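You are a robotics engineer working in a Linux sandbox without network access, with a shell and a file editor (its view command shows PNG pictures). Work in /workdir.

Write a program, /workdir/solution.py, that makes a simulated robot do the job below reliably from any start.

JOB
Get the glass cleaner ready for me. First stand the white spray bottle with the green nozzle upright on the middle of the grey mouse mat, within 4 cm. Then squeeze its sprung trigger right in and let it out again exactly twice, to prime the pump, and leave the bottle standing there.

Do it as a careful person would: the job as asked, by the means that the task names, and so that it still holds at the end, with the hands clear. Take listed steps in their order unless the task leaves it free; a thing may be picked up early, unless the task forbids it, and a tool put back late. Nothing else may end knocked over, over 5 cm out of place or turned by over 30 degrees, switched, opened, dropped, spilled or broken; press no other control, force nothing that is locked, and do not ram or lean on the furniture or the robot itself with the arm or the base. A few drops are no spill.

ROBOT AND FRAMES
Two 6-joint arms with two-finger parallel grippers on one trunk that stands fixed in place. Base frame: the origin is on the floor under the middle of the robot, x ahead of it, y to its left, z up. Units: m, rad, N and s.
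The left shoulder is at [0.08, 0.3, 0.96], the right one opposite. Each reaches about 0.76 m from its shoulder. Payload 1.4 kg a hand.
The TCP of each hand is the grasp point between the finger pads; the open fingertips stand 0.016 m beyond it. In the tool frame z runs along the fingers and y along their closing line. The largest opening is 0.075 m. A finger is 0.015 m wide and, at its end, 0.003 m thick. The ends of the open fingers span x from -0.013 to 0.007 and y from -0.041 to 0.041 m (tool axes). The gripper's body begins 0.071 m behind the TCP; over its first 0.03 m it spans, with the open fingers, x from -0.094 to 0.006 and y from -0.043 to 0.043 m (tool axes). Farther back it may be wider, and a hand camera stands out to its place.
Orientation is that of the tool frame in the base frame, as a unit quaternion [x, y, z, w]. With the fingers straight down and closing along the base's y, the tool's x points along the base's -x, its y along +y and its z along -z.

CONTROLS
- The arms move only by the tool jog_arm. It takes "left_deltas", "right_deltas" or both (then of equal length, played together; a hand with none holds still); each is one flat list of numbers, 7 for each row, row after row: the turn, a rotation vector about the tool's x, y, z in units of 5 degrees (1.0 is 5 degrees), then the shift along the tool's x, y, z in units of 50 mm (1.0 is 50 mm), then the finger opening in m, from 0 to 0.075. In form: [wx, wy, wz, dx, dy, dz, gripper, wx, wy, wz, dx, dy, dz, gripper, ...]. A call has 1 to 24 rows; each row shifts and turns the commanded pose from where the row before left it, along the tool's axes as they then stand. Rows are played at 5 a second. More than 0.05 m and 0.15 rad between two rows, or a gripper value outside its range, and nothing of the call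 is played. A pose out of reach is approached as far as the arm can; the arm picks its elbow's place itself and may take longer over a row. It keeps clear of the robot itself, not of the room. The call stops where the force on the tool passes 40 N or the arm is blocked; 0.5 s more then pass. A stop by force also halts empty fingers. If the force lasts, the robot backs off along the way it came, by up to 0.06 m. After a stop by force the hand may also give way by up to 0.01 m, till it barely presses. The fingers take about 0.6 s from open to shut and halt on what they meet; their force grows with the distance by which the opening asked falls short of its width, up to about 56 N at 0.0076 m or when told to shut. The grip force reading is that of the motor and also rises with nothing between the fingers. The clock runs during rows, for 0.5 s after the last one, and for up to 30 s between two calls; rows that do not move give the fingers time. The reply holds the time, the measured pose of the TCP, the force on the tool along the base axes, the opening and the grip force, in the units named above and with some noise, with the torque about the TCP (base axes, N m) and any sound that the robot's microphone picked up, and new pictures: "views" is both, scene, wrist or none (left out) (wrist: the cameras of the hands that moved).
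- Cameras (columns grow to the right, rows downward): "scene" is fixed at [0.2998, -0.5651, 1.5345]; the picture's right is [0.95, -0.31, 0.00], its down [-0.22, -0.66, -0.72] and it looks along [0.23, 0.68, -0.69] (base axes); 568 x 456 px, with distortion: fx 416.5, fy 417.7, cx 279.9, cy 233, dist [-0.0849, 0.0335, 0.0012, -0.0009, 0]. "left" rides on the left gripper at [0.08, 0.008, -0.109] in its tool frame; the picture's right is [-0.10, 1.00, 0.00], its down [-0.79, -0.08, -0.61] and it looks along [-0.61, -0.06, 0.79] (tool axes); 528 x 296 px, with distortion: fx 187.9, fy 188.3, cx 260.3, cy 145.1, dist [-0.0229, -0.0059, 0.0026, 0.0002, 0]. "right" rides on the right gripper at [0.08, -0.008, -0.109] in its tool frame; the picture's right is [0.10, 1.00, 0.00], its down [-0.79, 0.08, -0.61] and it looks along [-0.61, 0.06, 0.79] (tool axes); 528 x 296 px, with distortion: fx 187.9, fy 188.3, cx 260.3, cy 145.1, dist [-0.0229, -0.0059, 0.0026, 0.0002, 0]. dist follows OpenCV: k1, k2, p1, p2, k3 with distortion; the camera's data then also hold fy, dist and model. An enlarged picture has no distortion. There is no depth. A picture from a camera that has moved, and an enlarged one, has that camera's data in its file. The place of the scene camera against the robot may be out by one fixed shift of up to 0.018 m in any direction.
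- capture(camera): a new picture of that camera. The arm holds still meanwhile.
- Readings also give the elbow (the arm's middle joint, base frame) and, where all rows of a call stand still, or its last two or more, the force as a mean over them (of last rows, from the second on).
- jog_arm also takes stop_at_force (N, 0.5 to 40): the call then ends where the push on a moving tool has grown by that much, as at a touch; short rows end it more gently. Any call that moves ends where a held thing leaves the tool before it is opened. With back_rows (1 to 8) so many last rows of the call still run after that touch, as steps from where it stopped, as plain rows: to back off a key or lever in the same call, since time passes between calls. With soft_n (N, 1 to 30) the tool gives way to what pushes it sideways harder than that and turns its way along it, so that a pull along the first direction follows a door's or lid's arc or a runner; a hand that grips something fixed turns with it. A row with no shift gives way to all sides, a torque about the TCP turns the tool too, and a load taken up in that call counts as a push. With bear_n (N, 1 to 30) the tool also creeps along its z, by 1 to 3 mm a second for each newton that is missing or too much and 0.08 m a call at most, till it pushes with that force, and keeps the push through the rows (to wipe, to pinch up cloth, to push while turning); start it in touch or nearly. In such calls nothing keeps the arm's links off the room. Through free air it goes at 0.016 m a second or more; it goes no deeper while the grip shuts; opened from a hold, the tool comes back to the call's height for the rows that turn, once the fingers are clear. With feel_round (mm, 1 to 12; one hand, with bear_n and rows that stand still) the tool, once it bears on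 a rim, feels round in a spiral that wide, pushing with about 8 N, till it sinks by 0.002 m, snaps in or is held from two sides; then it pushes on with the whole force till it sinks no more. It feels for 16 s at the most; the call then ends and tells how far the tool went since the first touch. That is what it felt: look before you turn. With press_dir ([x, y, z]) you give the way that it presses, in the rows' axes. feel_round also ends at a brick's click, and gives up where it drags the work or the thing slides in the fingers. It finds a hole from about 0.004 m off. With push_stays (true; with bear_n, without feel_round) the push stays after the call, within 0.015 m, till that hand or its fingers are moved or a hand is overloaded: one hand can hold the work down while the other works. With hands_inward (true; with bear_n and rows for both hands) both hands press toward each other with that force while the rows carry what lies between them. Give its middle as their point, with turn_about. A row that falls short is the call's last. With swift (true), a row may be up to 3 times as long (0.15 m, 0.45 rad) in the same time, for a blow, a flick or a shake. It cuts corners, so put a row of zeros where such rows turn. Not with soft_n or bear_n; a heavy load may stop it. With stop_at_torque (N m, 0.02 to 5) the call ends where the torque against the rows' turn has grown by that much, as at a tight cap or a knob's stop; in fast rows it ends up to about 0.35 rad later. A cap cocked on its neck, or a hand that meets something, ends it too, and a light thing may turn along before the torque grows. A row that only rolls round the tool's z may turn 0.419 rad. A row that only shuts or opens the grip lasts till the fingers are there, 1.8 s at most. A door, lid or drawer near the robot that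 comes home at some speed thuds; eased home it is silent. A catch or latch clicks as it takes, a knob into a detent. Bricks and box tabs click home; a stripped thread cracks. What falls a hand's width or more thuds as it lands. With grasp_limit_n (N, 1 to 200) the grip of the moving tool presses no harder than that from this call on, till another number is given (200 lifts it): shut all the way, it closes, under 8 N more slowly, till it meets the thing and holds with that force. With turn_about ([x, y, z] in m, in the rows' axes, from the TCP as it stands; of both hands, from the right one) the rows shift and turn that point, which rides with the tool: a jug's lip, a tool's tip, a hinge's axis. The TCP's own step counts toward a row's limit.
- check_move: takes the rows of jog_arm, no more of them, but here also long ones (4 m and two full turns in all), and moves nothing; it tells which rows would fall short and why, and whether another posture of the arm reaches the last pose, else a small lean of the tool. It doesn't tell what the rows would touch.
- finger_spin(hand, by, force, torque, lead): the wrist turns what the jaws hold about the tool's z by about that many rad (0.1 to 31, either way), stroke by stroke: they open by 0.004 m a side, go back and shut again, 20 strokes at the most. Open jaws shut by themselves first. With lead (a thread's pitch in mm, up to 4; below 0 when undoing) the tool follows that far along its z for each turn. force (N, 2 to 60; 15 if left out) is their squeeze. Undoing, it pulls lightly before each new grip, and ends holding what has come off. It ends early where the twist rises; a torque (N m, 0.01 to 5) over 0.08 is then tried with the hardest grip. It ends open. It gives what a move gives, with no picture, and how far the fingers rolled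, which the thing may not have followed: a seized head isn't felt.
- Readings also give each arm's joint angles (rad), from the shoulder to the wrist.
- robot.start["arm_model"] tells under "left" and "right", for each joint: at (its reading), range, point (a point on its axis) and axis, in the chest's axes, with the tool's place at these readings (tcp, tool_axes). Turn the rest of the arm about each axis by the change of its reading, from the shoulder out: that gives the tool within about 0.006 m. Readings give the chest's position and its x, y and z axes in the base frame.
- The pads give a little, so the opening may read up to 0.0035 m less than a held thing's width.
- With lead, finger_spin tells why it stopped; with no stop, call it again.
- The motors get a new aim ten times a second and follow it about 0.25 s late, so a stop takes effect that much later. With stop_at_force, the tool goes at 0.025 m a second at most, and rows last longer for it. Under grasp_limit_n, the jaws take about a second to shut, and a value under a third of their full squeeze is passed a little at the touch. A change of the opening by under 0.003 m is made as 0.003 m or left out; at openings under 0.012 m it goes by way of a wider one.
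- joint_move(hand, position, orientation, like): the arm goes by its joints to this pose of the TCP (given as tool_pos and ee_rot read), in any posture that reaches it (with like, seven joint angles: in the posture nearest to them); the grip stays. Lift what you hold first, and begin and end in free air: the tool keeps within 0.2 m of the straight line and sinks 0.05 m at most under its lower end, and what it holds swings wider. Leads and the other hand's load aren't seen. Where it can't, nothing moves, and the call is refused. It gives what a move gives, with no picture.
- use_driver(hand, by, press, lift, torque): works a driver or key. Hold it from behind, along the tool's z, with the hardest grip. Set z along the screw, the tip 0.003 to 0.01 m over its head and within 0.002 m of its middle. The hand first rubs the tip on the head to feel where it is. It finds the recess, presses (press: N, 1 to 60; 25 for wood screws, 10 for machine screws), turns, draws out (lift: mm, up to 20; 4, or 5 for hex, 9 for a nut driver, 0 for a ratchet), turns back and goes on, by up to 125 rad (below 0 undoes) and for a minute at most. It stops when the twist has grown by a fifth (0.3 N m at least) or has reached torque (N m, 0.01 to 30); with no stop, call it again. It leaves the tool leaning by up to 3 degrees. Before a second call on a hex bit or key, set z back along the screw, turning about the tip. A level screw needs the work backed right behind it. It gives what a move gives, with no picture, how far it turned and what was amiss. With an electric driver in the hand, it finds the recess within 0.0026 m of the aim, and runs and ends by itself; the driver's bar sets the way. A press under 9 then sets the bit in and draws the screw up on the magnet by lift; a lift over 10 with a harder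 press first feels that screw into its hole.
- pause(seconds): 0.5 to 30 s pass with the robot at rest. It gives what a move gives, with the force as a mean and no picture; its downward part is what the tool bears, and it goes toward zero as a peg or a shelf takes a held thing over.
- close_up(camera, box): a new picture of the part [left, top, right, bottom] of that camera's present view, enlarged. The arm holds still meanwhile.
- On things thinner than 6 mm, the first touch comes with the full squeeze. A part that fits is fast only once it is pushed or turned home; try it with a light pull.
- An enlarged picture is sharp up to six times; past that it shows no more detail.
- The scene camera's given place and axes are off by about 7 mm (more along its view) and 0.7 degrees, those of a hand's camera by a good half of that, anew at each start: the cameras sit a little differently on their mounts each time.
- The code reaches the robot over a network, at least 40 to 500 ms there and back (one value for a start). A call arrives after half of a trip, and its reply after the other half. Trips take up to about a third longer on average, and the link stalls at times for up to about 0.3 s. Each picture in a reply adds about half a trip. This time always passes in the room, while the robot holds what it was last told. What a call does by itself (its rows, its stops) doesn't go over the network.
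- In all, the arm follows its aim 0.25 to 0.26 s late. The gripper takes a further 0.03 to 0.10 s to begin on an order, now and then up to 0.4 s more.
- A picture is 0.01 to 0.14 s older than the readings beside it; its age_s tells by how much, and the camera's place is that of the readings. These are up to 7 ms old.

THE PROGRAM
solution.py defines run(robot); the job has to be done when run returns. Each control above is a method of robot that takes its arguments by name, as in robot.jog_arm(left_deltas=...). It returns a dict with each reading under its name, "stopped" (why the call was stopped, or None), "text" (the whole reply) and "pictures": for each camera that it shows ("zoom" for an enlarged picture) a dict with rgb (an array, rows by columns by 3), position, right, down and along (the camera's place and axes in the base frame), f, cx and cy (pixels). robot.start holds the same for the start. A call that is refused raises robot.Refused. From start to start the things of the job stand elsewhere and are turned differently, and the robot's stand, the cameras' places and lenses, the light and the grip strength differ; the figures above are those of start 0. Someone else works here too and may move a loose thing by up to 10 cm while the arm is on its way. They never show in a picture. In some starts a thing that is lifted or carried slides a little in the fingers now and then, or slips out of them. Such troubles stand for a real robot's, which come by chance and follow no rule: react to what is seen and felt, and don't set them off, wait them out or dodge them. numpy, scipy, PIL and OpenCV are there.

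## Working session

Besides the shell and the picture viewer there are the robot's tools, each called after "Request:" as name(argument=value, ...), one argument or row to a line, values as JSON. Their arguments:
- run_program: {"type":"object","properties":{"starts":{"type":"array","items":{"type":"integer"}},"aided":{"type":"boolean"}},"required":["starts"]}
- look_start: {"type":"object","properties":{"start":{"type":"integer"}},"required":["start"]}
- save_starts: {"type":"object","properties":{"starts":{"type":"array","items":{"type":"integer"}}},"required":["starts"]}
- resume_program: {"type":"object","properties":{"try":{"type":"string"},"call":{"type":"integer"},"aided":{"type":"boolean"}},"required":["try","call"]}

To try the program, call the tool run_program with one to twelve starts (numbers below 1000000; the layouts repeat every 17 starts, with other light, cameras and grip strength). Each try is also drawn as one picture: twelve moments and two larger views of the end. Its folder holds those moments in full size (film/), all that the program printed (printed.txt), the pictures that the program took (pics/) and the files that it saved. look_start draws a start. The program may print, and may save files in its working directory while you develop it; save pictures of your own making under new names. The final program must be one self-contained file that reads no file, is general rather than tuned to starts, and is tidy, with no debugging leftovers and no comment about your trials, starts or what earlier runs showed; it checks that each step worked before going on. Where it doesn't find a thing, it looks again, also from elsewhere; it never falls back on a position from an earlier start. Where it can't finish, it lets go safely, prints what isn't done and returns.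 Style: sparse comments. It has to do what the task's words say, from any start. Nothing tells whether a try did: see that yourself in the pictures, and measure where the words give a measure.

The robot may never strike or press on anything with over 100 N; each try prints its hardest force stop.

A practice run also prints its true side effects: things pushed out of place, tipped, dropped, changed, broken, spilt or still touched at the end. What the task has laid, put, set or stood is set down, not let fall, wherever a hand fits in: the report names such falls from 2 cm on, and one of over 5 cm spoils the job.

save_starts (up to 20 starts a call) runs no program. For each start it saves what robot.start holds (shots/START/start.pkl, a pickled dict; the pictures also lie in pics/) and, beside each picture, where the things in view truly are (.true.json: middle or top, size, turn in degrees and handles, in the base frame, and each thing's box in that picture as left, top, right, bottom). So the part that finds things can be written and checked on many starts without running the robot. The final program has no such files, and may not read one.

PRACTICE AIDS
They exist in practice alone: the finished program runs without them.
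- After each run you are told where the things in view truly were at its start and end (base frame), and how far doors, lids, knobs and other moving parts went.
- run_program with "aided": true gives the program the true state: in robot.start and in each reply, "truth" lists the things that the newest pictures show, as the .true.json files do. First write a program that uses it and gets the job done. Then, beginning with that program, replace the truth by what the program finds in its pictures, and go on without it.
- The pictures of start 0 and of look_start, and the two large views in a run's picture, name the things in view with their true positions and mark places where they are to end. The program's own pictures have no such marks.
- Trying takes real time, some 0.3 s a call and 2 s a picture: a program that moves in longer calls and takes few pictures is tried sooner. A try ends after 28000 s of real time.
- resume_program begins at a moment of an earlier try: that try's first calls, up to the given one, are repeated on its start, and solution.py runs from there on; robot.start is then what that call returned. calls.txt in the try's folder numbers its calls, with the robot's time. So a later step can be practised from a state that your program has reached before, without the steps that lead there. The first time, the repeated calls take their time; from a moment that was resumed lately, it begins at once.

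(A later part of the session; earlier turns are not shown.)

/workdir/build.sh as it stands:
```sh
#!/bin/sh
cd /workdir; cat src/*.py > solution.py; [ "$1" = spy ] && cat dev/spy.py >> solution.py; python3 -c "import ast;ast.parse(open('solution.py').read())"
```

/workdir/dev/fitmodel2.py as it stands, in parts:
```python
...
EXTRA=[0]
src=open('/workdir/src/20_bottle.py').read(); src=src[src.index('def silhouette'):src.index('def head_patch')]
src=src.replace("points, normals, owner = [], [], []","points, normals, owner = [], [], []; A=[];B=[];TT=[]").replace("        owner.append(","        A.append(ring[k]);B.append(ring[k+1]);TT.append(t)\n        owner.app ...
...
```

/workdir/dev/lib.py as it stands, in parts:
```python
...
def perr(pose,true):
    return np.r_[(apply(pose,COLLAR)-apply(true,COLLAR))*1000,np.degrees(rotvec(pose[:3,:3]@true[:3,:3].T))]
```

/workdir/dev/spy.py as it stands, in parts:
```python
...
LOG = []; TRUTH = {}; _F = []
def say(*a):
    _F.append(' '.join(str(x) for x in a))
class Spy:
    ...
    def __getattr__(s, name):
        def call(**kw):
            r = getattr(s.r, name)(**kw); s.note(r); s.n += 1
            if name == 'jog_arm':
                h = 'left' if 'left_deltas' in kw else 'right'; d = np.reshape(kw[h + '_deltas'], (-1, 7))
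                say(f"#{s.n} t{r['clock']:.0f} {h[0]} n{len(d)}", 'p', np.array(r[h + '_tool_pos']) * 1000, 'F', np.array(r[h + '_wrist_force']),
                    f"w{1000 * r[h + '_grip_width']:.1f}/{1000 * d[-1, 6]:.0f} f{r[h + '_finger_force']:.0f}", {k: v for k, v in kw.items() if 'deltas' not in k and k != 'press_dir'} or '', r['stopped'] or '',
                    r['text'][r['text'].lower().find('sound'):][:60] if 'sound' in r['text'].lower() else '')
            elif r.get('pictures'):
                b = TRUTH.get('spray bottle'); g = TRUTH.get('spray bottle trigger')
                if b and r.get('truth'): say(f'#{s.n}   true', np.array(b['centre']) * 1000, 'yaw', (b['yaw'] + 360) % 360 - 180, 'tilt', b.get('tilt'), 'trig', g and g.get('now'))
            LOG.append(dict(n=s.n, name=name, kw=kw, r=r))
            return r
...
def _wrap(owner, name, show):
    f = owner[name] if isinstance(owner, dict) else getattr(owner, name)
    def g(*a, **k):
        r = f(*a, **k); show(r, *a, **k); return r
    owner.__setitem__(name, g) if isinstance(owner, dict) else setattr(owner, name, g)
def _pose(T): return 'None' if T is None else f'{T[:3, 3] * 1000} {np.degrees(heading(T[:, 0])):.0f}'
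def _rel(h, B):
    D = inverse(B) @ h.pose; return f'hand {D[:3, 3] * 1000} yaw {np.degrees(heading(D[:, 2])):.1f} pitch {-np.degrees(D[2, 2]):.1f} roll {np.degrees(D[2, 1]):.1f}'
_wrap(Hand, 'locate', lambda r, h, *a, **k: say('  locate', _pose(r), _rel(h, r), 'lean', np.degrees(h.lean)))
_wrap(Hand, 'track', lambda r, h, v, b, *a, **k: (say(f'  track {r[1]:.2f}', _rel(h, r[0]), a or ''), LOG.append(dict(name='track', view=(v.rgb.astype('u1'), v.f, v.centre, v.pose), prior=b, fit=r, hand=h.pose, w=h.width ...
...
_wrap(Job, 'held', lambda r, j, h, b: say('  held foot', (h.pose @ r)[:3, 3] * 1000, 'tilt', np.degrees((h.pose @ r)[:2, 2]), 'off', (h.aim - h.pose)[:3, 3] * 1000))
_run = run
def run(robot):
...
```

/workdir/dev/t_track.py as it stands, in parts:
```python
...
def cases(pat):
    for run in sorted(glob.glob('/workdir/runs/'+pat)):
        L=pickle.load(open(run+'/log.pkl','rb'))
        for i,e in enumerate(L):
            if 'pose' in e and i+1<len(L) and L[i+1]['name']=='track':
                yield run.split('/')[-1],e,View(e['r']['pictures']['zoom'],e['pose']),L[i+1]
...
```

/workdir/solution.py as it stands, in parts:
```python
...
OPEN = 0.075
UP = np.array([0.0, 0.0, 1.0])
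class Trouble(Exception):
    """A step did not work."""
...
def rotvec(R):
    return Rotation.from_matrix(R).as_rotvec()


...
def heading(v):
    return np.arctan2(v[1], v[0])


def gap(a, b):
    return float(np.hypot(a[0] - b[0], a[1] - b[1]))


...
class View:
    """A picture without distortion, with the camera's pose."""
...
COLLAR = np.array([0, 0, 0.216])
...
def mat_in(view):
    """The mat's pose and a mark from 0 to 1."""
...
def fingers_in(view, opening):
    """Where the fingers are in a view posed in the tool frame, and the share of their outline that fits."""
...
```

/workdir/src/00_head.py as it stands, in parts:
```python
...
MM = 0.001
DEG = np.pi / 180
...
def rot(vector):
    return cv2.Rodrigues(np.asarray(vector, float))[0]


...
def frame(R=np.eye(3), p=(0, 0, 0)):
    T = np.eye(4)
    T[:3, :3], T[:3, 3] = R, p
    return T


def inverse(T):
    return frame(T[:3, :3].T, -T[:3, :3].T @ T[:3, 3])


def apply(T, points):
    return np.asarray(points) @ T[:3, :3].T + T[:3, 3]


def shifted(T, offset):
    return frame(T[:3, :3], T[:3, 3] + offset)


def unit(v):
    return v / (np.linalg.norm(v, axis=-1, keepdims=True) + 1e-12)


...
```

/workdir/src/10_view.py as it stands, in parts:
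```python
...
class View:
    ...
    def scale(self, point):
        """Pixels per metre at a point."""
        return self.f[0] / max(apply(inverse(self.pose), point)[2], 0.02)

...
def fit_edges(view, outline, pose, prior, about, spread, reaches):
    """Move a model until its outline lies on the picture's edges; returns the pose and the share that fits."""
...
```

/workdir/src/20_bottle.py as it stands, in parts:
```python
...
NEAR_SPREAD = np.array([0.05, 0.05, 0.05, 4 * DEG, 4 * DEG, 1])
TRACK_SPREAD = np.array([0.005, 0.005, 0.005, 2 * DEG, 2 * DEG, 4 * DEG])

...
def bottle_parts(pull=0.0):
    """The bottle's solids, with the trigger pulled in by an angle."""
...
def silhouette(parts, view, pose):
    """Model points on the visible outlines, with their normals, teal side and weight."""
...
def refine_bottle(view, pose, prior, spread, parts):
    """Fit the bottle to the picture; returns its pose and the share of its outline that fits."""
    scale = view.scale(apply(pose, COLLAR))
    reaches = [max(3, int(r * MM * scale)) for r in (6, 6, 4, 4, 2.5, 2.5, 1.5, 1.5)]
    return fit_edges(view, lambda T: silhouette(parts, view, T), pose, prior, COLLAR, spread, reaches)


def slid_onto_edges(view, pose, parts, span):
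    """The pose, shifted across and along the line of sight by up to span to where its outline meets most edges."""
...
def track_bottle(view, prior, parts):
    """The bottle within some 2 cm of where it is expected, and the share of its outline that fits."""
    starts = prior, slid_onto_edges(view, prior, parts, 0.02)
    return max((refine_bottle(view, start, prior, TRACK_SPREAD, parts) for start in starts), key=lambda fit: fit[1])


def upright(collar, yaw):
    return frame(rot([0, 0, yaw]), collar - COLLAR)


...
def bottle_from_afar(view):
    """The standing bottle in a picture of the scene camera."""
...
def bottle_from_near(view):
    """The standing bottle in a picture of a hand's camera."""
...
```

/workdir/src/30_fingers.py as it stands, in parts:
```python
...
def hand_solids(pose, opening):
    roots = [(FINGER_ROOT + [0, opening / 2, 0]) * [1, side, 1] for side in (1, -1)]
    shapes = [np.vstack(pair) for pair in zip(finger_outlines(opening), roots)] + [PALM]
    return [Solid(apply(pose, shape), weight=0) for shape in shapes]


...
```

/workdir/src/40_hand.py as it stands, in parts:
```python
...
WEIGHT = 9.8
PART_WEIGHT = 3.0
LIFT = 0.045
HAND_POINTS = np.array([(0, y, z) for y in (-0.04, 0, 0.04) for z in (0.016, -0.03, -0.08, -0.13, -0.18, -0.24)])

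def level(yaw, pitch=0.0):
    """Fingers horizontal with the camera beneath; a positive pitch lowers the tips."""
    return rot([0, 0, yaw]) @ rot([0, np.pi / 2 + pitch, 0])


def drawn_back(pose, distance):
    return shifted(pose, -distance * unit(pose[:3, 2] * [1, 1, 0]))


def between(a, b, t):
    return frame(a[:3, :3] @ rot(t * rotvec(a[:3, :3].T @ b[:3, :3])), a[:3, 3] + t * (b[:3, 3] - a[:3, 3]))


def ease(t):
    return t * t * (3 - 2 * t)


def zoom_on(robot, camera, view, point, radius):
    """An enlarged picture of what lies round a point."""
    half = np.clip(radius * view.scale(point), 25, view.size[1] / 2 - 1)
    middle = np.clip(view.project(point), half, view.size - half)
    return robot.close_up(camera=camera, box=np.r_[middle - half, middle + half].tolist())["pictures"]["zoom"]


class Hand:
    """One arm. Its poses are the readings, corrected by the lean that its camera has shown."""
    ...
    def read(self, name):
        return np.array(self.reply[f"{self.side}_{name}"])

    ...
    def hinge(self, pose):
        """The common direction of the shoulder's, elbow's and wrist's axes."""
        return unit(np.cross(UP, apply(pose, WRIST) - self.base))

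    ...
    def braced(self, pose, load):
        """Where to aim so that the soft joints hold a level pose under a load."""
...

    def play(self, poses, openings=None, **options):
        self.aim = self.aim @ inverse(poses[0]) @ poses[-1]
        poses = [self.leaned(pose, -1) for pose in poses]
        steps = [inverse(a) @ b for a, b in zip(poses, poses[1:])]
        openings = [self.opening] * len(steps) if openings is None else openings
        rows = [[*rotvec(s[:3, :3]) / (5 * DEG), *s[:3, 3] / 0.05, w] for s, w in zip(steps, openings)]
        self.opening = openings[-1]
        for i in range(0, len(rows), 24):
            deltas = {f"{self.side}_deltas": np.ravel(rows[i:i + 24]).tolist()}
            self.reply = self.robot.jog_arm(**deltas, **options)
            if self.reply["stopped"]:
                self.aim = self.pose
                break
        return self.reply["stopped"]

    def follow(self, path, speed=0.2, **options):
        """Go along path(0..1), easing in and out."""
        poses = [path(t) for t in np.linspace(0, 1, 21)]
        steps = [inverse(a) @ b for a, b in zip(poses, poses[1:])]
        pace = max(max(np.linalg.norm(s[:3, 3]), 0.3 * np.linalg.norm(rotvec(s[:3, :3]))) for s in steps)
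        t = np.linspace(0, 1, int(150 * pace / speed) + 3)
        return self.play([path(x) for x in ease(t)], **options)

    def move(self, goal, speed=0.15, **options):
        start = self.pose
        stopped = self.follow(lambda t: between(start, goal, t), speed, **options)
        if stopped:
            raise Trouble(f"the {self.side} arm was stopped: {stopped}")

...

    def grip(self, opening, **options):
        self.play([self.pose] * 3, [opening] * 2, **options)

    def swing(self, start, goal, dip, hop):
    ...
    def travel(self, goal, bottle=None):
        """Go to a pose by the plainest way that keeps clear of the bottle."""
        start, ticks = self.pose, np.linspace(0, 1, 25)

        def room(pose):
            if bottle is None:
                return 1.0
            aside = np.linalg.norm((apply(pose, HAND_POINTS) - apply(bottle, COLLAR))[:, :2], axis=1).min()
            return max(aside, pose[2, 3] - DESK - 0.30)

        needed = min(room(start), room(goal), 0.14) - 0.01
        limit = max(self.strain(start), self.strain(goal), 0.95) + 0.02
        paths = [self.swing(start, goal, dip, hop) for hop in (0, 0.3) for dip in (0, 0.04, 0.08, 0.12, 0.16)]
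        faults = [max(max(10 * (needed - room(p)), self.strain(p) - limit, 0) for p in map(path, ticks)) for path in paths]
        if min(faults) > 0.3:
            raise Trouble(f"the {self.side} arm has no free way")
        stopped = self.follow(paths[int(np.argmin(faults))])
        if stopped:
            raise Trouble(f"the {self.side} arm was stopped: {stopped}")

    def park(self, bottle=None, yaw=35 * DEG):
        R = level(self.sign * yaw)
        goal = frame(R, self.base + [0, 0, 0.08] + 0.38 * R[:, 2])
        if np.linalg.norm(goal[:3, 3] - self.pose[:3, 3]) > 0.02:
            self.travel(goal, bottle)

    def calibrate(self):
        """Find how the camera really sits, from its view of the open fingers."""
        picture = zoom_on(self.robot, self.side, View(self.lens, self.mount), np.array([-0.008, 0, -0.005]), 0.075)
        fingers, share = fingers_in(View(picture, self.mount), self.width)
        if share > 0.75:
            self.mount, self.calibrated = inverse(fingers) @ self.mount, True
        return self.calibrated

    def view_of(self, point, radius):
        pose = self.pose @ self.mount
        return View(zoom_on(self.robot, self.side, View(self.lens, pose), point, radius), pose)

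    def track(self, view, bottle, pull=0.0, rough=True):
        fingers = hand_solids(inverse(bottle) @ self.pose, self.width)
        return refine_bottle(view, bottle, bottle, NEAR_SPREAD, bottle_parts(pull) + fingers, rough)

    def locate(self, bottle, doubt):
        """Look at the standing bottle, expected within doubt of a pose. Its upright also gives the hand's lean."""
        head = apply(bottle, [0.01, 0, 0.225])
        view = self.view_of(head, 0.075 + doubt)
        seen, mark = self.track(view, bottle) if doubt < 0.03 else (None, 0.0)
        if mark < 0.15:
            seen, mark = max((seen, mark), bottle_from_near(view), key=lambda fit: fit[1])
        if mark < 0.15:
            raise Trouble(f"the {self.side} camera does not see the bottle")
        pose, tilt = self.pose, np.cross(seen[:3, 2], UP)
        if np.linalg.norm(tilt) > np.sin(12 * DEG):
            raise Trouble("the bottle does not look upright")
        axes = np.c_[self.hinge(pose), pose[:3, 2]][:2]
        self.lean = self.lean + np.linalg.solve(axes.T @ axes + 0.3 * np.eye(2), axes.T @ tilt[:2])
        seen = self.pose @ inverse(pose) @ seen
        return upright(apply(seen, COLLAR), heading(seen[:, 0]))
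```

```bash
cd /workdir/dev && cat > t_false.py <<'E'
from t_track import *
from multiprocessing import Pool
C=list(cases('017*'))
def one(i):
    run,e,v,t=C[i]; rng=np.random.default_rng(i); B=t['prior']; out=[]
    T,sh=track_bottle(v,B,bottle_parts()+hand_solids(inverse(B)@e['hand'],e['w']))
    for r in (.012,.02,.04,.07):
        d=unit(rng.normal(size=3)*[1,1,.3 if r>.03 else 1])*r; P=shifted(T,d)@frame(rot([0,0,rng.normal()*.06]))
        U,s2=track_bottle(v,P,bottle_parts()+hand_solids(inverse(P)@e['hand'],e['w']))
        out.append((r,s2,np.linalg.norm(perr(U,T)[:3]),np.linalg.norm(perr(U,P)[:3]),sh))
    return out
with Pool(4) as p: R=np.array(p.map(one,range(len(C))))
for k in range(4):
    r=R[:,k]; ok=r[:,2]<4; print(r[0,0],'ok',ok.mean(),'bad: share/err/moved/true',r[~ok][np.argsort(-r[~ok,1])][:6,1:].round(2).tolist())
E
nproc; OMP_NUM_THREADS=1 python3 t_false.py
```

```text
2
0.012 ok 0.9152542372881356 bad: share/err/moved/true [[0.67, 6.96, 11.07, 0.79], [0.64, 4.54, 10.82, 0.74], [0.64, 4.68, 9.02, 0.67], [0.64, 10.73, 8.38, 0.74], [0.28, 12.51, 3.15, 0.71]]
0.02 ok 0.576271186440678 bad: share/err/moved/true [[0.76, 9.18, 18.66, 0.79], [0.75, 11.55, 17.66, 0.78], [0.7, 11.24, 12.44, 0.74], [0.69, 5.89, 17.25, 0.73], [0.69, 5.29, 16.55, 0.74], [0.68, 8.44, 15.89, 0.79]]
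0.04 ok 0.06779661016949153 bad: share/err/moved/true [[0.73, 10.69, 32.76, 0.74], [0.68, 8.85, 34.25, 0.78], [0.67, 10.16, 34.03, 0.74], [0.65, 8.7, 36.06, 0.76], [0.62, 8.94, 32.04, 0.78], [0.59, 11.0, 34.33, 0.74]]
0.07 ok 0.0 bad: share/err/moved/true [[0.43, 50.81, 19.57, 0.77], [0.42, 72.0, 2.42, 0.74], [0.36, 48.07, 26.55, 0.78], [0.35, 80.94, 13.52, 0.74], [0.34, 72.99, 9.2, 0.77], [0.34, 78.69, 18.74, 0.7]]
```

```bash
cd /workdir/dev && cat > t_false2.py <<'E'
from t_track import *
from multiprocessing import Pool
C=list(cases('017*'))
def mk(reach,spread,own):
    def tb(view,prior,parts):
        starts=prior,slid_onto_edges(view,prior,parts,.02); sc=view.scale(apply(prior,COLLAR)); rs=[max(3,int(r*MM*sc)) for r in reach]
        return max((fit_edges(view,lambda T:silhouette(parts,view,T),s,s if own else prior,COLLAR,spread,rs) for s in starts),key=lambda f:f[1])
    return tb
S=lambda a,b,c:np.array([a*MM]*3+[b*DEG]*2+[c*DEG])
V={'base':mk((6,6,4,4,2.5,2.5,1.5,1.5),S(5,2,4),0),'loose':mk((6,6,4,4,2.5,2.5,1.5,1.5),S(15,2,4),0),'long':mk((6,4,4,2.5,2.5,2.5,2.5,1.5,1.5,1.5,1.5,1.5),S(15,2,4),0),'loose2':mk((6,6,4,4,2.5,2.5,1.5,1.5),S(15,1,3),0)}
def one(i):
    run,e,v,t=C[i]; B=t['prior']; out=[]
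    for k,tb in V.items():
        rng=np.random.default_rng(i); T,sh=tb(v,B,bottle_parts()+hand_solids(inverse(B)@e['hand'],e['w'])); o=[]
        for r in (.008,.016):
            d=unit(rng.normal(size=3))*r; P=shifted(T,d)@frame(rot([0,0,rng.normal()*.04]))
            U,s2=tb(v,P,bottle_parts()+hand_solids(inverse(P)@e['hand'],e['w'])); o+=[np.linalg.norm(perr(U,T)[:3]),np.linalg.norm(perr(U,T)[3:5])]
        out.append(o+[sh])
    return out
with Pool(2) as p: R=np.array(p.map(one,range(len(C))))
for j,k in enumerate(V): print(k,np.percentile(R[:,j],[50,90,100],axis=0).T.round(2).tolist())
E
time OMP_NUM_THREADS=1 python3 t_false2.py
```

```text
base [[0.54, 2.07, 4.35], [0.15, 0.81, 1.85], [1.29, 6.83, 12.83], [0.37, 1.41, 5.13], [0.74, 0.78, 0.87]]
loose [[0.38, 5.3, 19.54], [0.15, 1.1, 2.31], [0.49, 6.84, 24.32], [0.21, 1.23, 3.6], [0.74, 0.78, 0.88]]
long [[0.38, 1.72, 14.22], [0.13, 1.07, 2.25], [0.5, 7.84, 25.2], [0.2, 1.44, 3.41], [0.74, 0.79, 0.87]]
loose2 [[0.34, 1.74, 13.46], [0.18, 0.72, 1.53], [0.45, 7.43, 29.75], [0.21, 0.88, 1.66], [0.74, 0.78, 0.88]]
real	2m42.992s
user	5m1.592s
sys	0m1.172s
```

```bash
cd /workdir && python3 - <<'E'
p='src/20_bottle.py'; s=open(p).read()
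s=s.replace('''    starts = prior, slid_onto_edges(view, prior, parts, 0.02)
    return max((refine_bottle(view, start, prior, TRACK_SPREAD, parts) for start in starts), key=lambda fit: fit[1])
''','''    plain = refine_bottle(view, prior, prior, TRACK_SPREAD, parts)
    slid = refine_bottle(view, slid_onto_edges(view, prior, parts, 0.02), prior, TRACK_SPREAD, parts)
    return slid if slid[1] > plain[1] + 0.04 else plain
''')
s=s.replace("0.005, 2 * DEG, 2 * DEG, 4 * DEG])","0.005, 1.5 * DEG, 1.5 * DEG, 3 * DEG])")
open(p,'w').write(s)

p='src/40_hand.py'; s=open(p).read()
a=s.index('    def move(self'); b=s.index('    def grip(self')
s=s[:a]+'''    def go(self, path, speed):
        stopped = self.follow(path, speed)
        if stopped:
            raise Trouble(f"the {self.side} arm was stopped: {stopped}")

    def move(self, goal, speed):
        start = self.pose
        self.go(lambda t: between(start, goal, t), speed)

    def advance(self, goal, speed):
        """Line up, then end with a straight run ahead, so that the joints' friction always lags the same way."""
        start = self.pose
        run_up = drawn_back(goal, max((goal - start)[:3, 3] @ goal[:3, 2] - 0.02, 0.025))
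        self.go(lambda t: between(start, run_up, 2 * t) if t < 0.5 else between(run_up, goal, 2 * t - 1), speed)

    def aim_at(self, aim):
        start = self.aim
        self.go(lambda t: between(start, aim, t), 0.08)

    def hop(self, start, goal, lift):
        """Lift the held bottle, carry it and lower it in one call, as a call may not end with joints sagging so far."""
        self.aim_at(self.braced(start, PART_WEIGHT))
        rows = np.arange(1, 25)
        pace = np.interp(rows, [3, 7, 16, 20], [0, 1, 1, 0])
        way = np.cumsum(pace) / pace.sum()
        heights = np.interp(rows, [0, 4, 18, 23], [0, lift, lift, 0])
        loads = np.interp(rows, [0, 3, 19, 24], [PART_WEIGHT, WEIGHT, WEIGHT, PART_WEIGHT])
        poses = [shifted(between(start, goal, t), height * UP) for t, height in zip(way, heights)]
        stopped = self.play([self.aim] + [self.braced(pose, load) for pose, load in zip(poses, loads)])
        if stopped:
            raise Trouble(f"the carrying was stopped: {stopped}")

'''+s[b:]
s=s.replace('''    def grip(self, opening, **options):
        self.play([self.pose] * 3, [opening] * 2, **options)
''','''    def grip(self, *openings):
        self.play([self.pose] * (len(openings) + 1), openings)
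''')
s=s.replace('''        stopped = self.follow(paths[int(np.argmin(faults))])
        if stopped:
            raise Trouble(f"the {self.side} arm was stopped: {stopped}")
''','''        self.go(paths[int(np.argmin(faults))], 0.2)
''')
s=s.replace("def park(self, bottle=None, yaw=35 * DEG):","def park(self, bottle, yaw):")
a=s.index('    def follow(self'); b=s.index('    def go(self')
s=s[:a]+s[b:]
s=s.replace('''    def go(self, path, speed):
        stopped = self.follow(path, speed)
        if stopped:
            raise Trouble(f"the {self.side} arm was stopped: {stopped}")
''','''    def go(self, path, speed):
        """Go along path(0..1), easing in and out."""
        poses = [path(t) for t in np.linspace(0, 1, 21)]
        steps = [inverse(a) @ b for a, b in zip(poses, poses[1:])]
        pace = max(max(np.linalg.norm(s[:3, 3]), 0.3 * np.linalg.norm(rotvec(s[:3, :3]))) for s in steps)
        self.play([path(t) for t in ease(np.linspace(0, 1, int(150 * pace / speed) + 3))])
''')
s=s.replace('''    def play(self, poses, openings=None, **options):
''','''    def play(self, poses, openings=None):
        """Move the aim by the steps between the poses."""
''')
s=s.replace('''            deltas = {f"{self.side}_deltas": np.ravel(rows[i:i + 24]).tolist()}
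            self.reply = self.robot.jog_arm(**deltas, **options)
            if self.reply["stopped"]:
                self.aim = self.pose
                break
        return self.reply["stopped"]
''','''            self.reply = self.robot.jog_arm(**{f"{self.side}_deltas": np.ravel(rows[i:i + 24]).tolist()})
            if self.reply["stopped"]:
                self.aim = self.pose
                raise Trouble(f"the {self.side} arm was stopped: {self.reply['stopped']}")
''')
s=s.replace('''        stopped = self.play([self.aim] + [self.braced(pose, load) for pose, load in zip(poses, loads)])
        if stopped:
            raise Trouble(f"the carrying was stopped: {stopped}")
''','''        self.play([self.aim] + [self.braced(pose, load) for pose, load in zip(poses, loads)])
''')
s=s.replace("LIFT = 0.045\n","")
a=s.index('    def calibrate(self')
s=s[:a]+'''    def calibrate(self):
        """Find how the camera really sits, from its view of the open fingers."""
        if not self.calibrated:
            picture = zoom_on(self.robot, self.side, View(self.lens, self.mount), np.array([-0.008, 0, -0.005]), 0.075)
            fingers, share = fingers_in(View(picture, self.mount), self.width)
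            if share > 0.75:
                self.mount, self.calibrated = inverse(fingers) @ self.mount, True

    def look(self, bottle, doubt=0.0):
        pose = self.pose @ self.mount
        return View(zoom_on(self.robot, self.side, View(self.lens, pose), apply(bottle, COLLAR), 0.085 + doubt), pose)

    def track(self, view, bottle, pull=0.0):
        """The bottle near where it is expected, or None."""
        seen, share = track_bottle(view, bottle, bottle_parts(pull) + hand_solids(inverse(bottle) @ self.pose, self.width))
        as_expected = np.linalg.norm(apply(seen, COLLAR) - apply(bottle, COLLAR)) < 0.008
        return seen if share > (0.45 if as_expected else 0.55) else None

    def locate(self, bottle, doubt=0.0):
        """Look at the standing bottle, expected within doubt of a pose. Its upright also gives the hand's lean."""
        view = self.look(bottle, doubt)
        seen = None if doubt else self.track(view, bottle)
        if seen is None:
            seen, mark = bottle_from_near(view)
            if mark < 0.5:
                raise Trouble(f"the {self.side} camera does not see the bottle")
        pose, tilt = self.pose, np.cross(seen[:3, 2], UP)
        if np.linalg.norm(tilt) > np.sin(12 * DEG):
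            raise Trouble("the bottle does not look upright")
        axes = np.c_[self.hinge(pose), pose[:3, 2]][:2]
        self.lean = self.lean + np.linalg.solve(axes.T @ axes + 0.5 * np.eye(2), axes.T @ tilt[:2])
        seen = self.pose @ inverse(pose) @ seen
        return upright(apply(seen, COLLAR), heading(seen[:, 0]))


'''
open(p,'w').write(s)
E
cat > src/50_job.py <<'E'
# ---------------------------------------------------------------- the job

STANDOFF = 0.16
NECK_OPENING = 0.056
NECK_ANGLES = np.r_[-100:101:5, 175:186:5] * DEG
PARKING = np.array([55, 35, 70]) * DEG


def neck_grip(angle):
    """The hand's pose on the neck, in the bottle's frame."""
    return drawn_back(frame(level(angle, -4 * DEG), [0, 0, 0.186]), 0.005)


def trigger_grip(side):
    """The hand's pose with one finger behind the collar and one before the trigger."""
    return drawn_back(frame(level(side * np.pi / 2, -5 * DEG), [0.015, 0, 0.196]), 0.002)


def effort(hand, pose):
    strain = max(hand.strain(pose), hand.strain(drawn_back(pose, STANDOFF)))
    sideways = heading(pose[:, 2]) / (60 * DEG)
    return np.inf if strain >= 1 else strain ** 2 + 3 * strain ** 8 + 0.3 * sideways ** 4


class Job:
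    def __init__(self, robot):
        self.robot = robot
        self.hands = [Hand(robot, side) for side in ("left", "right")]
        self.bottle = None
        self.mat = None
        self.busy = None
        self.placed = False
        self.squeezes = 0

    def glance(self):
        """The bottle in the scene camera, or None. The mat's place is renewed where it shows clearly."""
        view = View(self.robot.capture(camera="scene")["pictures"]["scene"])
        bottle, mark = bottle_from_afar(view)
        bottle = bottle if mark > 0.55 else None
        mat, mark = mat_in(view, bottle, self.mat)
        if mark > 0.78:
            self.mat = mat
        return bottle

    def survey(self):
        """Find the bottle and the mat with the arms out of the way."""
        for yaw in PARKING:
            for hand in self.hands:
                hand.park(self.bottle, yaw)
            view = View(self.robot.capture(camera="scene")["pictures"]["scene"])
            bottle, mark = bottle_from_afar(view)
            if mark > 0.55:
                self.bottle = bottle
                mat, mark = mat_in(view, bottle, self.mat)
                if mark > 0.68:
                    self.mat = mat
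                    return
        raise Trouble("the bottle or the mat is not to be seen")

    def squeeze_plan(self, bottle):
        plans = [(effort(hand, bottle @ trigger_grip(side)), hand, side) for hand in self.hands for side in (1, -1)]
        return min(plans, key=lambda plan: plan[0])

    def carry_plan(self, bottle, hands, angles):
        """The hand, its grip's angle and the bottle's turn that suit the lifting and the squeezing best."""
        turns = np.arange(-80, 81, 10) * DEG
        ends = [frame(rot([0, 0, heading(bottle[:, 0]) + turn]), self.mat[:3, 3]) for turn in turns]
        later = [self.squeeze_plan(end)[0] + 0.2 * turn ** 2 for turn, end in zip(turns, ends)]
        plans = []
        for angle in angles:
            grip = neck_grip(angle)
            awkward = np.interp(abs(angle) / DEG, [0, 10, 25, 60, 75, 90, 100, 175], [0, 0.05, 0.5, 0.5, 0.05, 0, 0.3, 1])
            for hand in hands:
                cost = effort(hand, bottle @ grip) + awkward
                if cost < np.inf:
                    plans += [(cost + rest + effort(hand, end @ grip), hand, angle, turn)
                              for turn, end, rest in zip(turns, ends, later)]
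        cost, *plan = min(plans, key=lambda plan: plan[0], default=(np.inf,))
        if cost == np.inf:
            raise Trouble("the bottle or the mat is out of reach")
        return plan

    def settle(self, hand, grip, tolerance, speed=0.06):
        """Advance by sight till the hand has this pose against the bottle."""
        for slack in (1, 1, 1.5, 2):
            hand.advance(self.bottle @ grip, speed)
            before, self.bottle = self.bottle, hand.locate(self.bottle)
            if gap(before[:, 3], self.bottle[:, 3]) > 0.025:
                raise Trouble("the bottle has moved")
            if self.in_place(hand, grip, slack * tolerance):
                return
        raise Trouble("the hand does not get into place")

    def in_place(self, hand, grip, tolerance):
        miss = inverse(self.bottle @ grip) @ hand.pose
        return np.abs(miss[:3, 3] * [0.75, 1, 0.75]).max() < tolerance and np.linalg.norm(rotvec(miss[:3, :3])) < 6 * DEG

    def reach(self, hand, grip, opening):
        """Bring the fingers round the bottle in stages."""
        hand.calibrate()
        hand.opening = opening
        hand.travel(drawn_back(self.bottle @ grip, STANDOFF), self.bottle)
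        hand.calibrate()
        self.bottle = hand.locate(self.bottle, 0.13)
        if hand.strain(self.bottle @ grip) > 1.05:
            raise Trouble("the bottle has moved out of this hand's reach")
        self.busy = hand
        self.settle(hand, drawn_back(grip, 0.1), 0.012, 0.1)
        self.settle(hand, drawn_back(grip, 0.045), 0.004)
        self.settle(hand, grip, 0.0035)

    def let_go(self):
        """Open slowly, so that the bottle settles on its base, and draw back."""
        hand = self.busy
        if hand is not None:
            if hand.opening < NECK_OPENING:
                start = min(hand.width, NECK_OPENING)
                hand.grip(*np.arange(start, NECK_OPENING, 0.004), *[NECK_OPENING] * 3)
            hand.move(shifted(drawn_back(hand.pose, 0.11), 0.004 * UP), 0.1)
            self.busy = None

    def check_hold(self, hand, held):
        """The bottle's pose in the hand, after any slide."""
        if not 0.022 < hand.width < 0.037:
            raise Trouble("the fingers do not hold the neck")
        bottle = hand.pose @ held
        seen = hand.track(hand.look(bottle), bottle)
        return held if seen is None else inverse(hand.pose) @ seen

    def stand_up(self, hand, held):
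        """Take the weight off the arm, with the bottle upright over its base."""
        for _ in range(4):
            bottle = hand.pose @ held
            self.bottle = frame(rot([0, 0, heading(bottle[:, 0])]), bottle[:3, 3])
            hand.aim_at(self.bottle @ inverse(held))
            held = self.check_hold(hand, held)
            if (hand.pose @ held)[2, 2] > np.cos(1.5 * DEG):
                break
        return held

    def carry(self):
        bottle = self.bottle
        hand, angle, _ = self.carry_plan(bottle, self.hands, NECK_ANGLES)
        self.reach(hand, neck_grip(angle), NECK_OPENING)
        seen = self.glance()
        bottle = bottle if seen is None else seen
        _, _, turn = self.carry_plan(bottle, [hand], [angle])
        hand.grip(0.0, 0.0)
        hand.aim = hand.pose
        held = self.check_hold(hand, inverse(hand.pose) @ self.bottle)
        for lift in (0.045, 0.025, 0.025):
            start = hand.pose @ held
            end = frame(rot([0, 0, heading(start[:, 0]) + turn]), start[:3, 3] + (self.mat - bottle)[:3, 3] * [1, 1, 0])
            hand.hop(hand.pose, end @ inverse(held), lift)
            held = self.stand_up(hand, self.check_hold(hand, held))
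            bottle, turn = self.glance(), 0
            if bottle is None or gap(bottle[:, 3], self.mat[:, 3]) < 0.016:
                break
        self.let_go()

    def squeeze(self, hand):
        """Press the trigger to its stop and let it out. The hand follows, so that the rear finger stays by the collar."""
        start, inward = hand.pose, -self.bottle[:3, 0]
        path = [shifted(start, d * inward) for d in (0, 0.002, 0.004) + (0.0055,) * 6]
        hand.grip(0.071, 0.067, 0.064)
        hand.play(path, [0.06, 0.056, 0.052, 0.048, 0.044, 0.04, 0.04, 0.04])
        pressed = 0.043 < hand.width < 0.055
        hand.look(self.bottle)
        self.squeezes += pressed
        hand.play(path[::-1], [0.044, 0.048, 0.052, 0.056, 0.06, 0.066, OPEN, OPEN])
        if not pressed:
            raise Trouble("the trigger did not go right in")

    def prime(self):
        cost, hand, side = self.squeeze_plan(self.bottle)
        if cost == np.inf:
            raise Trouble("the trigger is out of reach")
        grip = trigger_grip(side)
        self.reach(hand, grip, OPEN)
        while self.squeezes < 2:
            if not self.in_place(hand, grip, 0.005):
                self.settle(hand, grip, 0.0035)
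            self.squeeze(hand)
            self.bottle = hand.locate(self.bottle)
        self.let_go()

    def step(self):
        """Look, and do what is next; True once all is done."""
        self.let_go()
        self.survey()
        self.placed = gap(self.bottle[:, 3], self.mat[:, 3]) < (0.03 if self.squeezes else 0.024)
        if not self.placed:
            self.carry()
        elif self.squeezes < 2:
            self.prime()
        else:
            return True
        return False


def run(robot):
    job = Job(robot)
    for _ in range(8):
        try:
            if job.step():
                print("Done: the bottle stands on the middle of the mat and its pump is primed.")
                return
        except (Trouble, robot.Refused) as trouble:
            print(f"Starting again: {trouble}")
    print("Not done")
E
python3 - <<'E'
p='/workdir/dev/spy.py'; s=open(p).read()
a=s.index("_wrap(Hand, 'locate'"); b=s.index("_run = run")
s=s[:a]+'''_H = [None]
_wrap(Hand, 'locate', lambda r, h, *a, **k: say('  locate', _pose(r), _rel(h, r), 'lean', np.degrees(h.lean)))
_wrap(Hand, 'look', lambda v, h, *a, **k: (LOG[-1].update(pose=v.pose, hand=h.pose, w=h.width, bottle=a[0]), _H.__setitem__(0, h)))
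_wrap(globals(), 'track_bottle', lambda r, v, b, p: (say(f'  track {r[1]:.2f}', _rel(_H[0], r[0])), LOG.append(dict(name='track', prior=b, fit=r, a=()))))
_wrap(globals(), 'fingers_in', lambda r, *a: say(f'  fingers {r[1]:.2f}', r[0][:3, 3] * 1000))
_wrap(globals(), 'bottle_from_near', lambda r, v: say(f'  near {r[1]:.2f}'))
_wrap(globals(), 'bottle_from_afar', lambda r, v: say(f'  afar {r[1]:.2f}', _pose(r[0])))
_wrap(globals(), 'mat_in', lambda r, v, *a: say(f'  mat {r[1]:.2f}', _pose(r[0])))
_wrap(Job, 'carry_plan', lambda r, j, b, *a: say('plan', r[0].side, 'grip %.0f turn %.0f' % (np.degrees(r[1]), np.degrees(r[2])), 'from', _pose(b)))
_wrap(Job, 'check_hold', lambda r, j, h, b: say('  held foot', (h.pose @ r)[:3, 3] * 1000, 'tilt', np.degrees((h.pose @ r)[:2, 2]), 'off', (h.aim - h.pose)[:3, 3] * 1000))
_print = print
def print(*a): say('PRINT', *a); _print(*a)
'''+s[b:]
s=s.replace("""def _rel(h, B):
    D = inverse(B) @ h.pose; return f'hand {D[:3, 3] * 1000} yaw""","""def _rel(h, B):
    D = inverse(B) @ h.pose; z = unit(D[:3, 2] * [1, 1, 0]); return f'hand {np.array([-D[:3, 3] @ z, np.cross(z, D[:3, 3])[2], D[2, 3]]) * 1000} yaw""")
s=s.replace("""                b = TRUTH.get('spray bottle');""","""                m = [t for k, t in TRUTH.items() if 'mat' in k]; b = TRUTH.get('spray bottle');""").replace("'trig', g and g.get('now'))","'trig', g and g.get('now'), 'mat', m and np.array(m[0].get('centre', m[0].get('top')))[:2] * 1000)")
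open(p,'w').write(s)
E
./build.sh spy; python3 -m pyflakes solution.py 2>&1 | head
```

```text
python3.13: No module named pyflakes
```

Request:
run_program(
  starts=[0,3,14,11,2,4],
  aided=true,
)

```text
start 0: the program ran to its end; ended at 403 s after 141 calls; force stops 0; side effects: glass spray tipped; picture: runs/018_start0/film.png
truly, at the start (base frame, m): spray bottle middle [0.736, 0.059, 0.935], turned 117.0 degrees; mouse mat middle [0.511, 0.288, 0.802], turned -109.0 degrees; spray bottle trigger middle [0.753, 0.026, 1.025], turned to -0.0 degrees (shut 0.0, open 20.0); yellow order book cover middle [0.651, 0.251, 0.63], turned to -0.0 degrees (shut 0.0, open 185.0); mobile phone middle [0.75, 0.258, 0.805], turned -115.0 degrees; yellow order book middle [0.647, 0.25, 0.625], turned -6.0 degrees; dial middle [0.78, 0.49, 0.848], turned to 0.0 degrees (shut 0.0, open 355.0); timer middle [0.78, 0.49, 0.817], turned -100.0 degrees
truly, at the end (base frame, m): spray bottle middle [0.571, 0.323, 0.831], turned 123.0 degrees; mouse mat middle [0.512, 0.288, 0.802], turned -108.0 degrees; spray bottle trigger middle [0.667, 0.341, 0.828], turned to -0.0 degrees (shut 0.0, open 20.0)
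truly, parts that move: spray bottle trigger turns from 0 (shut) to 20 (open) degrees: -0 at the start, -0 to -0 on the way, -0 at the end; yellow order book cover turns from 0 (shut) to 185 (open) degrees: -0 at the start, -0 to -0 on the way, -0 at the end; dial turns from 0 (shut) to 355 (open) degrees: 0 at the start, 0 to 0 on the way, 0 at the end; tablet cover turns from 0 (shut) to 180 (open) degrees: -0 at the start, -0 to -0 on the way, -0 at the end; red hardback notebook cover turns from 0 (shut) to 185 (open) degrees: -0 at the start, -0 to -0 on the way, -0 at the end; lilac notebook cover turns from 0 (shut) to 180 (open) degrees: 0 at the start, 0 to 0 on the way, 0 at the end; maroon notebook cover turns from 0 (shut) to 180 (open) degrees: 0 at the start, 0 to 0 on the way, 0 at the end; white notebook cover turns from 0 (shut) to 180 (open) degrees: 0 at the start, 0 to 0 on the way, 0 at the end
Starting again: the bottle or the mat is out of reach
Starting again: the bottle or the mat is not to be seen
Starting again: the bottle or the mat is not to be seen
Starting again: the bottle or the mat is not to be seen
Starting again: the bottle or the mat is not to be seen
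Not done

start 3: the program ran to its end; ended at 120 s after 51 calls; force stops 0; side effects: none; picture: runs/018_start3/film.png
truly, at the start (base frame, m): spray bottle middle [0.692, -0.116, 0.935], turned -150.0 degrees; mouse mat middle [0.498, 0.096, 0.802], turned 105.0 degrees; spray bottle trigger middle [0.724, -0.097, 1.025], turned to -0.0 degrees (shut 0.0, open 20.0); dial middle [0.78, 0.34, 0.848], turned to 0.0 degrees (shut 0.0, open 355.0); timer middle [0.78, 0.34, 0.817], turned -100.0 degrees; mobile phone middle [0.75, 0.108, 0.805], turned -115.0 degrees; yellow order book cover middle [0.651, 0.101, 0.63], turned to -0.0 degrees (shut 0.0, open 185.0); yellow order book middle [0.647, 0.1, 0.625], turned -6.0 degrees
truly, at the end (base frame, m): spray bottle middle [0.496, 0.085, 0.938], turned -136.0 degrees; mouse mat middle [0.498, 0.096, 0.802], turned 105.0 degrees; spray bottle trigger middle [0.523, 0.111, 1.029], turned to -0.0 degrees (shut 0.0, open 20.0)
truly, parts that move: spray bottle trigger turns from 0 (shut) to 20 (open) degrees: -0 at the start, -0 to 20 on the way, -0 at the end; dial turns from 0 (shut) to 355 (open) degrees: 0 at the start, 0 to 0 on the way, 0 at the end; yellow order book cover turns from 0 (shut) to 185 (open) degrees: -0 at the start, -0 to -0 on the way, -0 at the end; red hardback notebook cover turns from 0 (shut) to 185 (open) degrees: -0 at the start, -0 to -0 on the way, -0 at the end; maroon notebook cover turns from 0 (shut) to 180 (open) degrees: 0 at the start, 0 to 0 on the way, 0 at the end; lilac notebook cover turns from 0 (shut) to 180 (open) degrees: 0 at the start, 0 to 0 on the way, 0 at the end; white notebook cover turns from 0 (shut) to 180 (open) degrees: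 0 at the start, 0 to 0 on the way, 0 at the end; tablet cover turns from 0 (shut) to 180 (open) degrees: -0 at the start, -0 to -0 on the way, -0 at the end
Done: the bottle stands on the middle of the mat and its pump is primed.

start 14: the program ran to its end; ended at 309 s after 116 calls; force stops 0; side effects: none; picture: runs/018_start14/film.png
truly, at the start (base frame, m): spray bottle middle [0.752, -0.033, 0.935], turned -131.0 degrees; mouse mat middle [0.519, 0.232, 0.802], turned 79.0 degrees; spray bottle trigger middle [0.776, -0.005, 1.025], turned to -0.0 degrees (shut 0.0, open 20.0); mobile phone middle [0.75, 0.158, 0.805], turned -115.0 degrees; yellow order book cover middle [0.651, 0.151, 0.63], turned to -0.0 degrees (shut 0.0, open 185.0); yellow order book middle [0.647, 0.15, 0.625], turned -6.0 degrees; dial middle [0.78, 0.39, 0.848], turned to 0.0 degrees (shut 0.0, open 355.0); timer middle [0.78, 0.39, 0.817], turned -100.0 degrees
truly, at the end (base frame, m): spray bottle middle [0.532, 0.236, 0.938], turned -125.0 degrees; mouse mat middle [0.519, 0.232, 0.802], turned 79.0 degrees; spray bottle trigger middle [0.553, 0.266, 1.029], turned to -0.0 degrees (shut 0.0, open 20.0)
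truly, parts that move: spray bottle trigger turns from 0 (shut) to 20 (open) degrees: -0 at the start, -0 to -0 on the way, -0 at the end; yellow order book cover turns from 0 (shut) to 185 (open) degrees: -0 at the start, -0 to -0 on the way, -0 at the end; dial turns from 0 (shut) to 355 (open) degrees: 0 at the start, 0 to 0 on the way, 0 at the end; red hardback notebook cover turns from 0 (shut) to 185 (open) degrees: -0 at the start, -0 to -0 on the way, -0 at the end; maroon notebook cover turns from 0 (shut) to 180 (open) degrees: 0 at the start, 0 to 0 on the way, 0 at the end; lilac notebook cover turns from 0 (shut) to 180 (open) degrees: 0 at the start, 0 to 0 on the way, 0 at the end; white notebook cover turns from 0 (shut) to 180 (open) degrees: 0 at the start, 0 to 0 on the way, 0 at the end; small brown notebook cover turns from 0 (shut) to 180 (open) degrees: -0 at the start, -0 to -0 on the way, -0 at the end
Starting again: the right arm was stopped: stopped in row 7 (right hand): the held thing left the tool; the commanded pose is now the measured one
Starting again: the bottle or the mat is not to be seen
Starting again: the right arm was stopped: stopped in row 6 (right hand): the held thing left the tool; the commanded pose is now the measured one
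Starting again: the right arm was stopped: stopped in row 6 (right hand): the held thing left the tool; the commanded pose is now the measured one
Starting again: the trigger is out of reach
Starting again: the trigger is out of reach
Starting again: the trigger is out of reach
Not done

start 11: the program ran to its end; ended at 116 s after 50 calls; force stops 0; side effects: none; picture: runs/018_start11/film.png
truly, at the start (base frame, m): spray bottle middle [0.729, -0.046, 0.935], turned 89.0 degrees; mouse mat middle [0.58, 0.17, 0.802], turned -90.0 degrees; spray bottle trigger middle [0.728, -0.082, 1.025], turned to -0.0 degrees (shut 0.0, open 20.0); yellow order book cover middle [0.701, 0.151, 0.63], turned to -0.0 degrees (shut 0.0, open 185.0); yellow order book middle [0.697, 0.15, 0.625], turned -6.0 degrees; mobile phone middle [0.8, 0.158, 0.805], turned -115.0 degrees; dial middle [0.83, 0.39, 0.848], turned to 0.0 degrees (shut 0.0, open 355.0); timer middle [0.83, 0.39, 0.817], turned -100.0 degrees
truly, at the end (base frame, m): spray bottle middle [0.578, 0.148, 0.938], turned 116.0 degrees; mouse mat middle [0.58, 0.17, 0.802], turned -90.0 degrees; spray bottle trigger middle [0.594, 0.115, 1.029], turned to -0.0 degrees (shut 0.0, open 20.0)
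truly, parts that move: spray bottle trigger turns from 0 (shut) to 20 (open) degrees: -0 at the start, -0 to 20 on the way, -0 at the end; yellow order book cover turns from 0 (shut) to 185 (open) degrees: -0 at the start, -0 to -0 on the way, -0 at the end; dial turns from 0 (shut) to 355 (open) degrees: 0 at the start, 0 to 0 on the way, 0 at the end; red hardback notebook cover turns from 0 (shut) to 185 (open) degrees: -0 at the start, -0 to -0 on the way, -0 at the end; lilac notebook cover turns from 0 (shut) to 180 (open) degrees: 0 at the start, 0 to 0 on the way, 0 at the end; white notebook cover turns from 0 (shut) to 180 (open) degrees: 0 at the start, 0 to 0 on the way, 0 at the end; maroon notebook cover turns from 0 (shut) to 180 (open) degrees: 0 at the start, 0 to 0 on the way, 0 at the end; tablet cover turns from 0 (shut) to 180 (open) degrees: -0 at the start, -0 to -0 on the way, -0 at the end
Done: the bottle stands on the middle of the mat and its pump is primed.

start 2: the program ran to its end; ended at 289 s after 114 calls; force stops 0; side effects: none; picture: runs/018_start2/film.png
truly, at the start (base frame, m): spray bottle middle [0.71, -0.129, 0.935], turned 180.0 degrees; mouse mat middle [0.521, 0.106, 0.802], turned -97.0 degrees; spray bottle trigger middle [0.746, -0.129, 1.025], turned to -0.0 degrees (shut 0.0, open 20.0); dial middle [0.78, 0.34, 0.848], turned to 0.0 degrees (shut 0.0, open 355.0); timer middle [0.78, 0.34, 0.817], turned -100.0 degrees; mobile phone middle [0.75, 0.108, 0.805], turned -115.0 degrees; yellow order book cover middle [0.651, 0.101, 0.63], turned to -0.0 degrees (shut 0.0, open 185.0); yellow order book middle [0.647, 0.1, 0.625], turned -6.0 degrees
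truly, at the end (base frame, m): spray bottle middle [0.71, -0.129, 0.935], turned 180.0 degrees; mouse mat middle [0.521, 0.106, 0.802], turned -97.0 degrees; spray bottle trigger middle [0.746, -0.129, 1.025], turned to -0.0 degrees (shut 0.0, open 20.0); plastic folder middle [0.892, -0.203, 0.851], turned 0.0 degrees; red hardback notebook middle [0.89, -0.228, 0.864], turned 0.0 degrees; maroon notebook middle [0.894, -0.211, 0.849], turned 0.0 degrees; red hardback notebook cover middle [0.893, -0.234, 0.865], turned to -0.0 degrees (shut 0.0, open 185.0); maroon notebook cover middle [0.898, -0.217, 0.85], turned to 0.0 degrees (shut 0.0, open 180.0); lilac notebook middle [0.891, -0.249, 0.85], turned -1.0 degrees; lilac notebook cover middle [0.898, -0.259, 0.848], turned to 0.0 degrees (shut 0.0, open 180.0); white notebook middle [0.893, -0.283, 0.843], turned 0.0 degrees; white notebook cover middle [0.899, -0.293, 0.844], turned to 0.0 degrees (shut 0.0, open 180.0); tablet cover middle [0.991, -0.045, 0.943], turned to -0.0 degrees (shut 0.0, open 180.0); tablet middle [0.995, -0.046, 0.941], turned -115.0 degrees; mobile phone middle [0.75, 0.108, 0.805], turned -115.0 degrees; magazine file middle [0.895, -0.249, 0.85], turned -90.0 degrees
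truly, parts that move: spray bottle trigger turns from 0 (shut) to 20 (open) degrees: -0 at the start, -0 to -0 on the way, -0 at the end; dial turns from 0 (shut) to 355 (open) degrees: 0 at the start, 0 to 0 on the way, 0 at the end; yellow order book cover turns from 0 (shut) to 185 (open) degrees: -0 at the start, -0 to -0 on the way, -0 at the end; red hardback notebook cover turns from 0 (shut) to 185 (open) degrees: -0 at the start, -0 to -0 on the way, -0 at the end; lilac notebook cover turns from 0 (shut) to 180 (open) degrees: 0 at the start, 0 to 0 on the way, 0 at the end; white notebook cover turns from 0 (shut) to 180 (open) degrees: 0 at the start, 0 to 0 on the way, 0 at the end; maroon notebook cover turns from 0 (shut) to 180 (open) degrees: 0 at the start, 0 to 0 on the way, 0 at the end; red diary cover turns from 0 (shut) to 185 (open) degrees: -0 at the start, -0 to -0 on the way, -0 at the end
Starting again: the bottle or the mat is out of reach
Starting again: the bottle or the mat is out of reach
Starting again: the bottle or the mat is out of reach
Starting again: the bottle or the mat is out of reach
Starting again: the bottle or the mat is out of reach
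Starting again: the bottle or the mat is out of reach
Starting again: the bottle or the mat is out of reach
Starting again: the bottle or the mat is out of reach
Not done

start 4: the program ran to its end; ended at 114 s after 55 calls; force stops 0; side effects: none; picture: runs/018_start4/film.png
truly, at the start (base frame, m): spray bottle middle [0.627, -0.145, 0.935], turned 104.0 degrees; mouse mat middle [0.541, 0.181, 0.802], turned 24.0 degrees; spray bottle trigger middle [0.635, -0.181, 1.025], turned to -0.0 degrees (shut 0.0, open 20.0); dial middle [0.83, 0.29, 0.848], turned to 0.0 degrees (shut 0.0, open 355.0); timer middle [0.83, 0.29, 0.817], turned -100.0 degrees; keyboard middle [0.7, 0.615, 0.813], turned -88.0 degrees
truly, at the end (base frame, m): spray bottle middle [0.547, 0.172, 0.938], turned 120.0 degrees; mouse mat middle [0.541, 0.181, 0.802], turned 24.0 degrees; spray bottle trigger middle [0.566, 0.141, 1.029], turned to -0.0 degrees (shut 0.0, open 20.0); computer mouse middle [0.48, 0.95, 0.819], turned -90.0 degrees
truly, parts that move: spray bottle trigger turns from 0 (shut) to 20 (open) degrees: -0 at the start, -0 to 20 on the way, -0 at the end; dial turns from 0 (shut) to 355 (open) degrees: 0 at the start, 0 to 0 on the way, 0 at the end; red hardback notebook cover turns from 0 (shut) to 185 (open) degrees: -0 at the start, -0 to -0 on the way, -0 at the end; maroon notebook cover turns from 0 (shut) to 180 (open) degrees: 0 at the start, 0 to 0 on the way, 0 at the end; lilac notebook cover turns from 0 (shut) to 180 (open) degrees: 0 at the start, 0 to 0 on the way, 0 at the end; yellow order book cover turns from 0 (shut) to 185 (open) degrees: -0 at the start, -0 to -0 on the way, -0 at the end; white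 notebook cover turns from 0 (shut) to 180 (open) degrees: 0 at the start, 0 to 0 on the way, 0 at the end; tablet cover turns from 0 (shut) to 180 (open) degrees: -0 at the start, -0 to -0 on the way, -0 at the end
Done: the bottle stands on the middle of the mat and its pump is primed.
```

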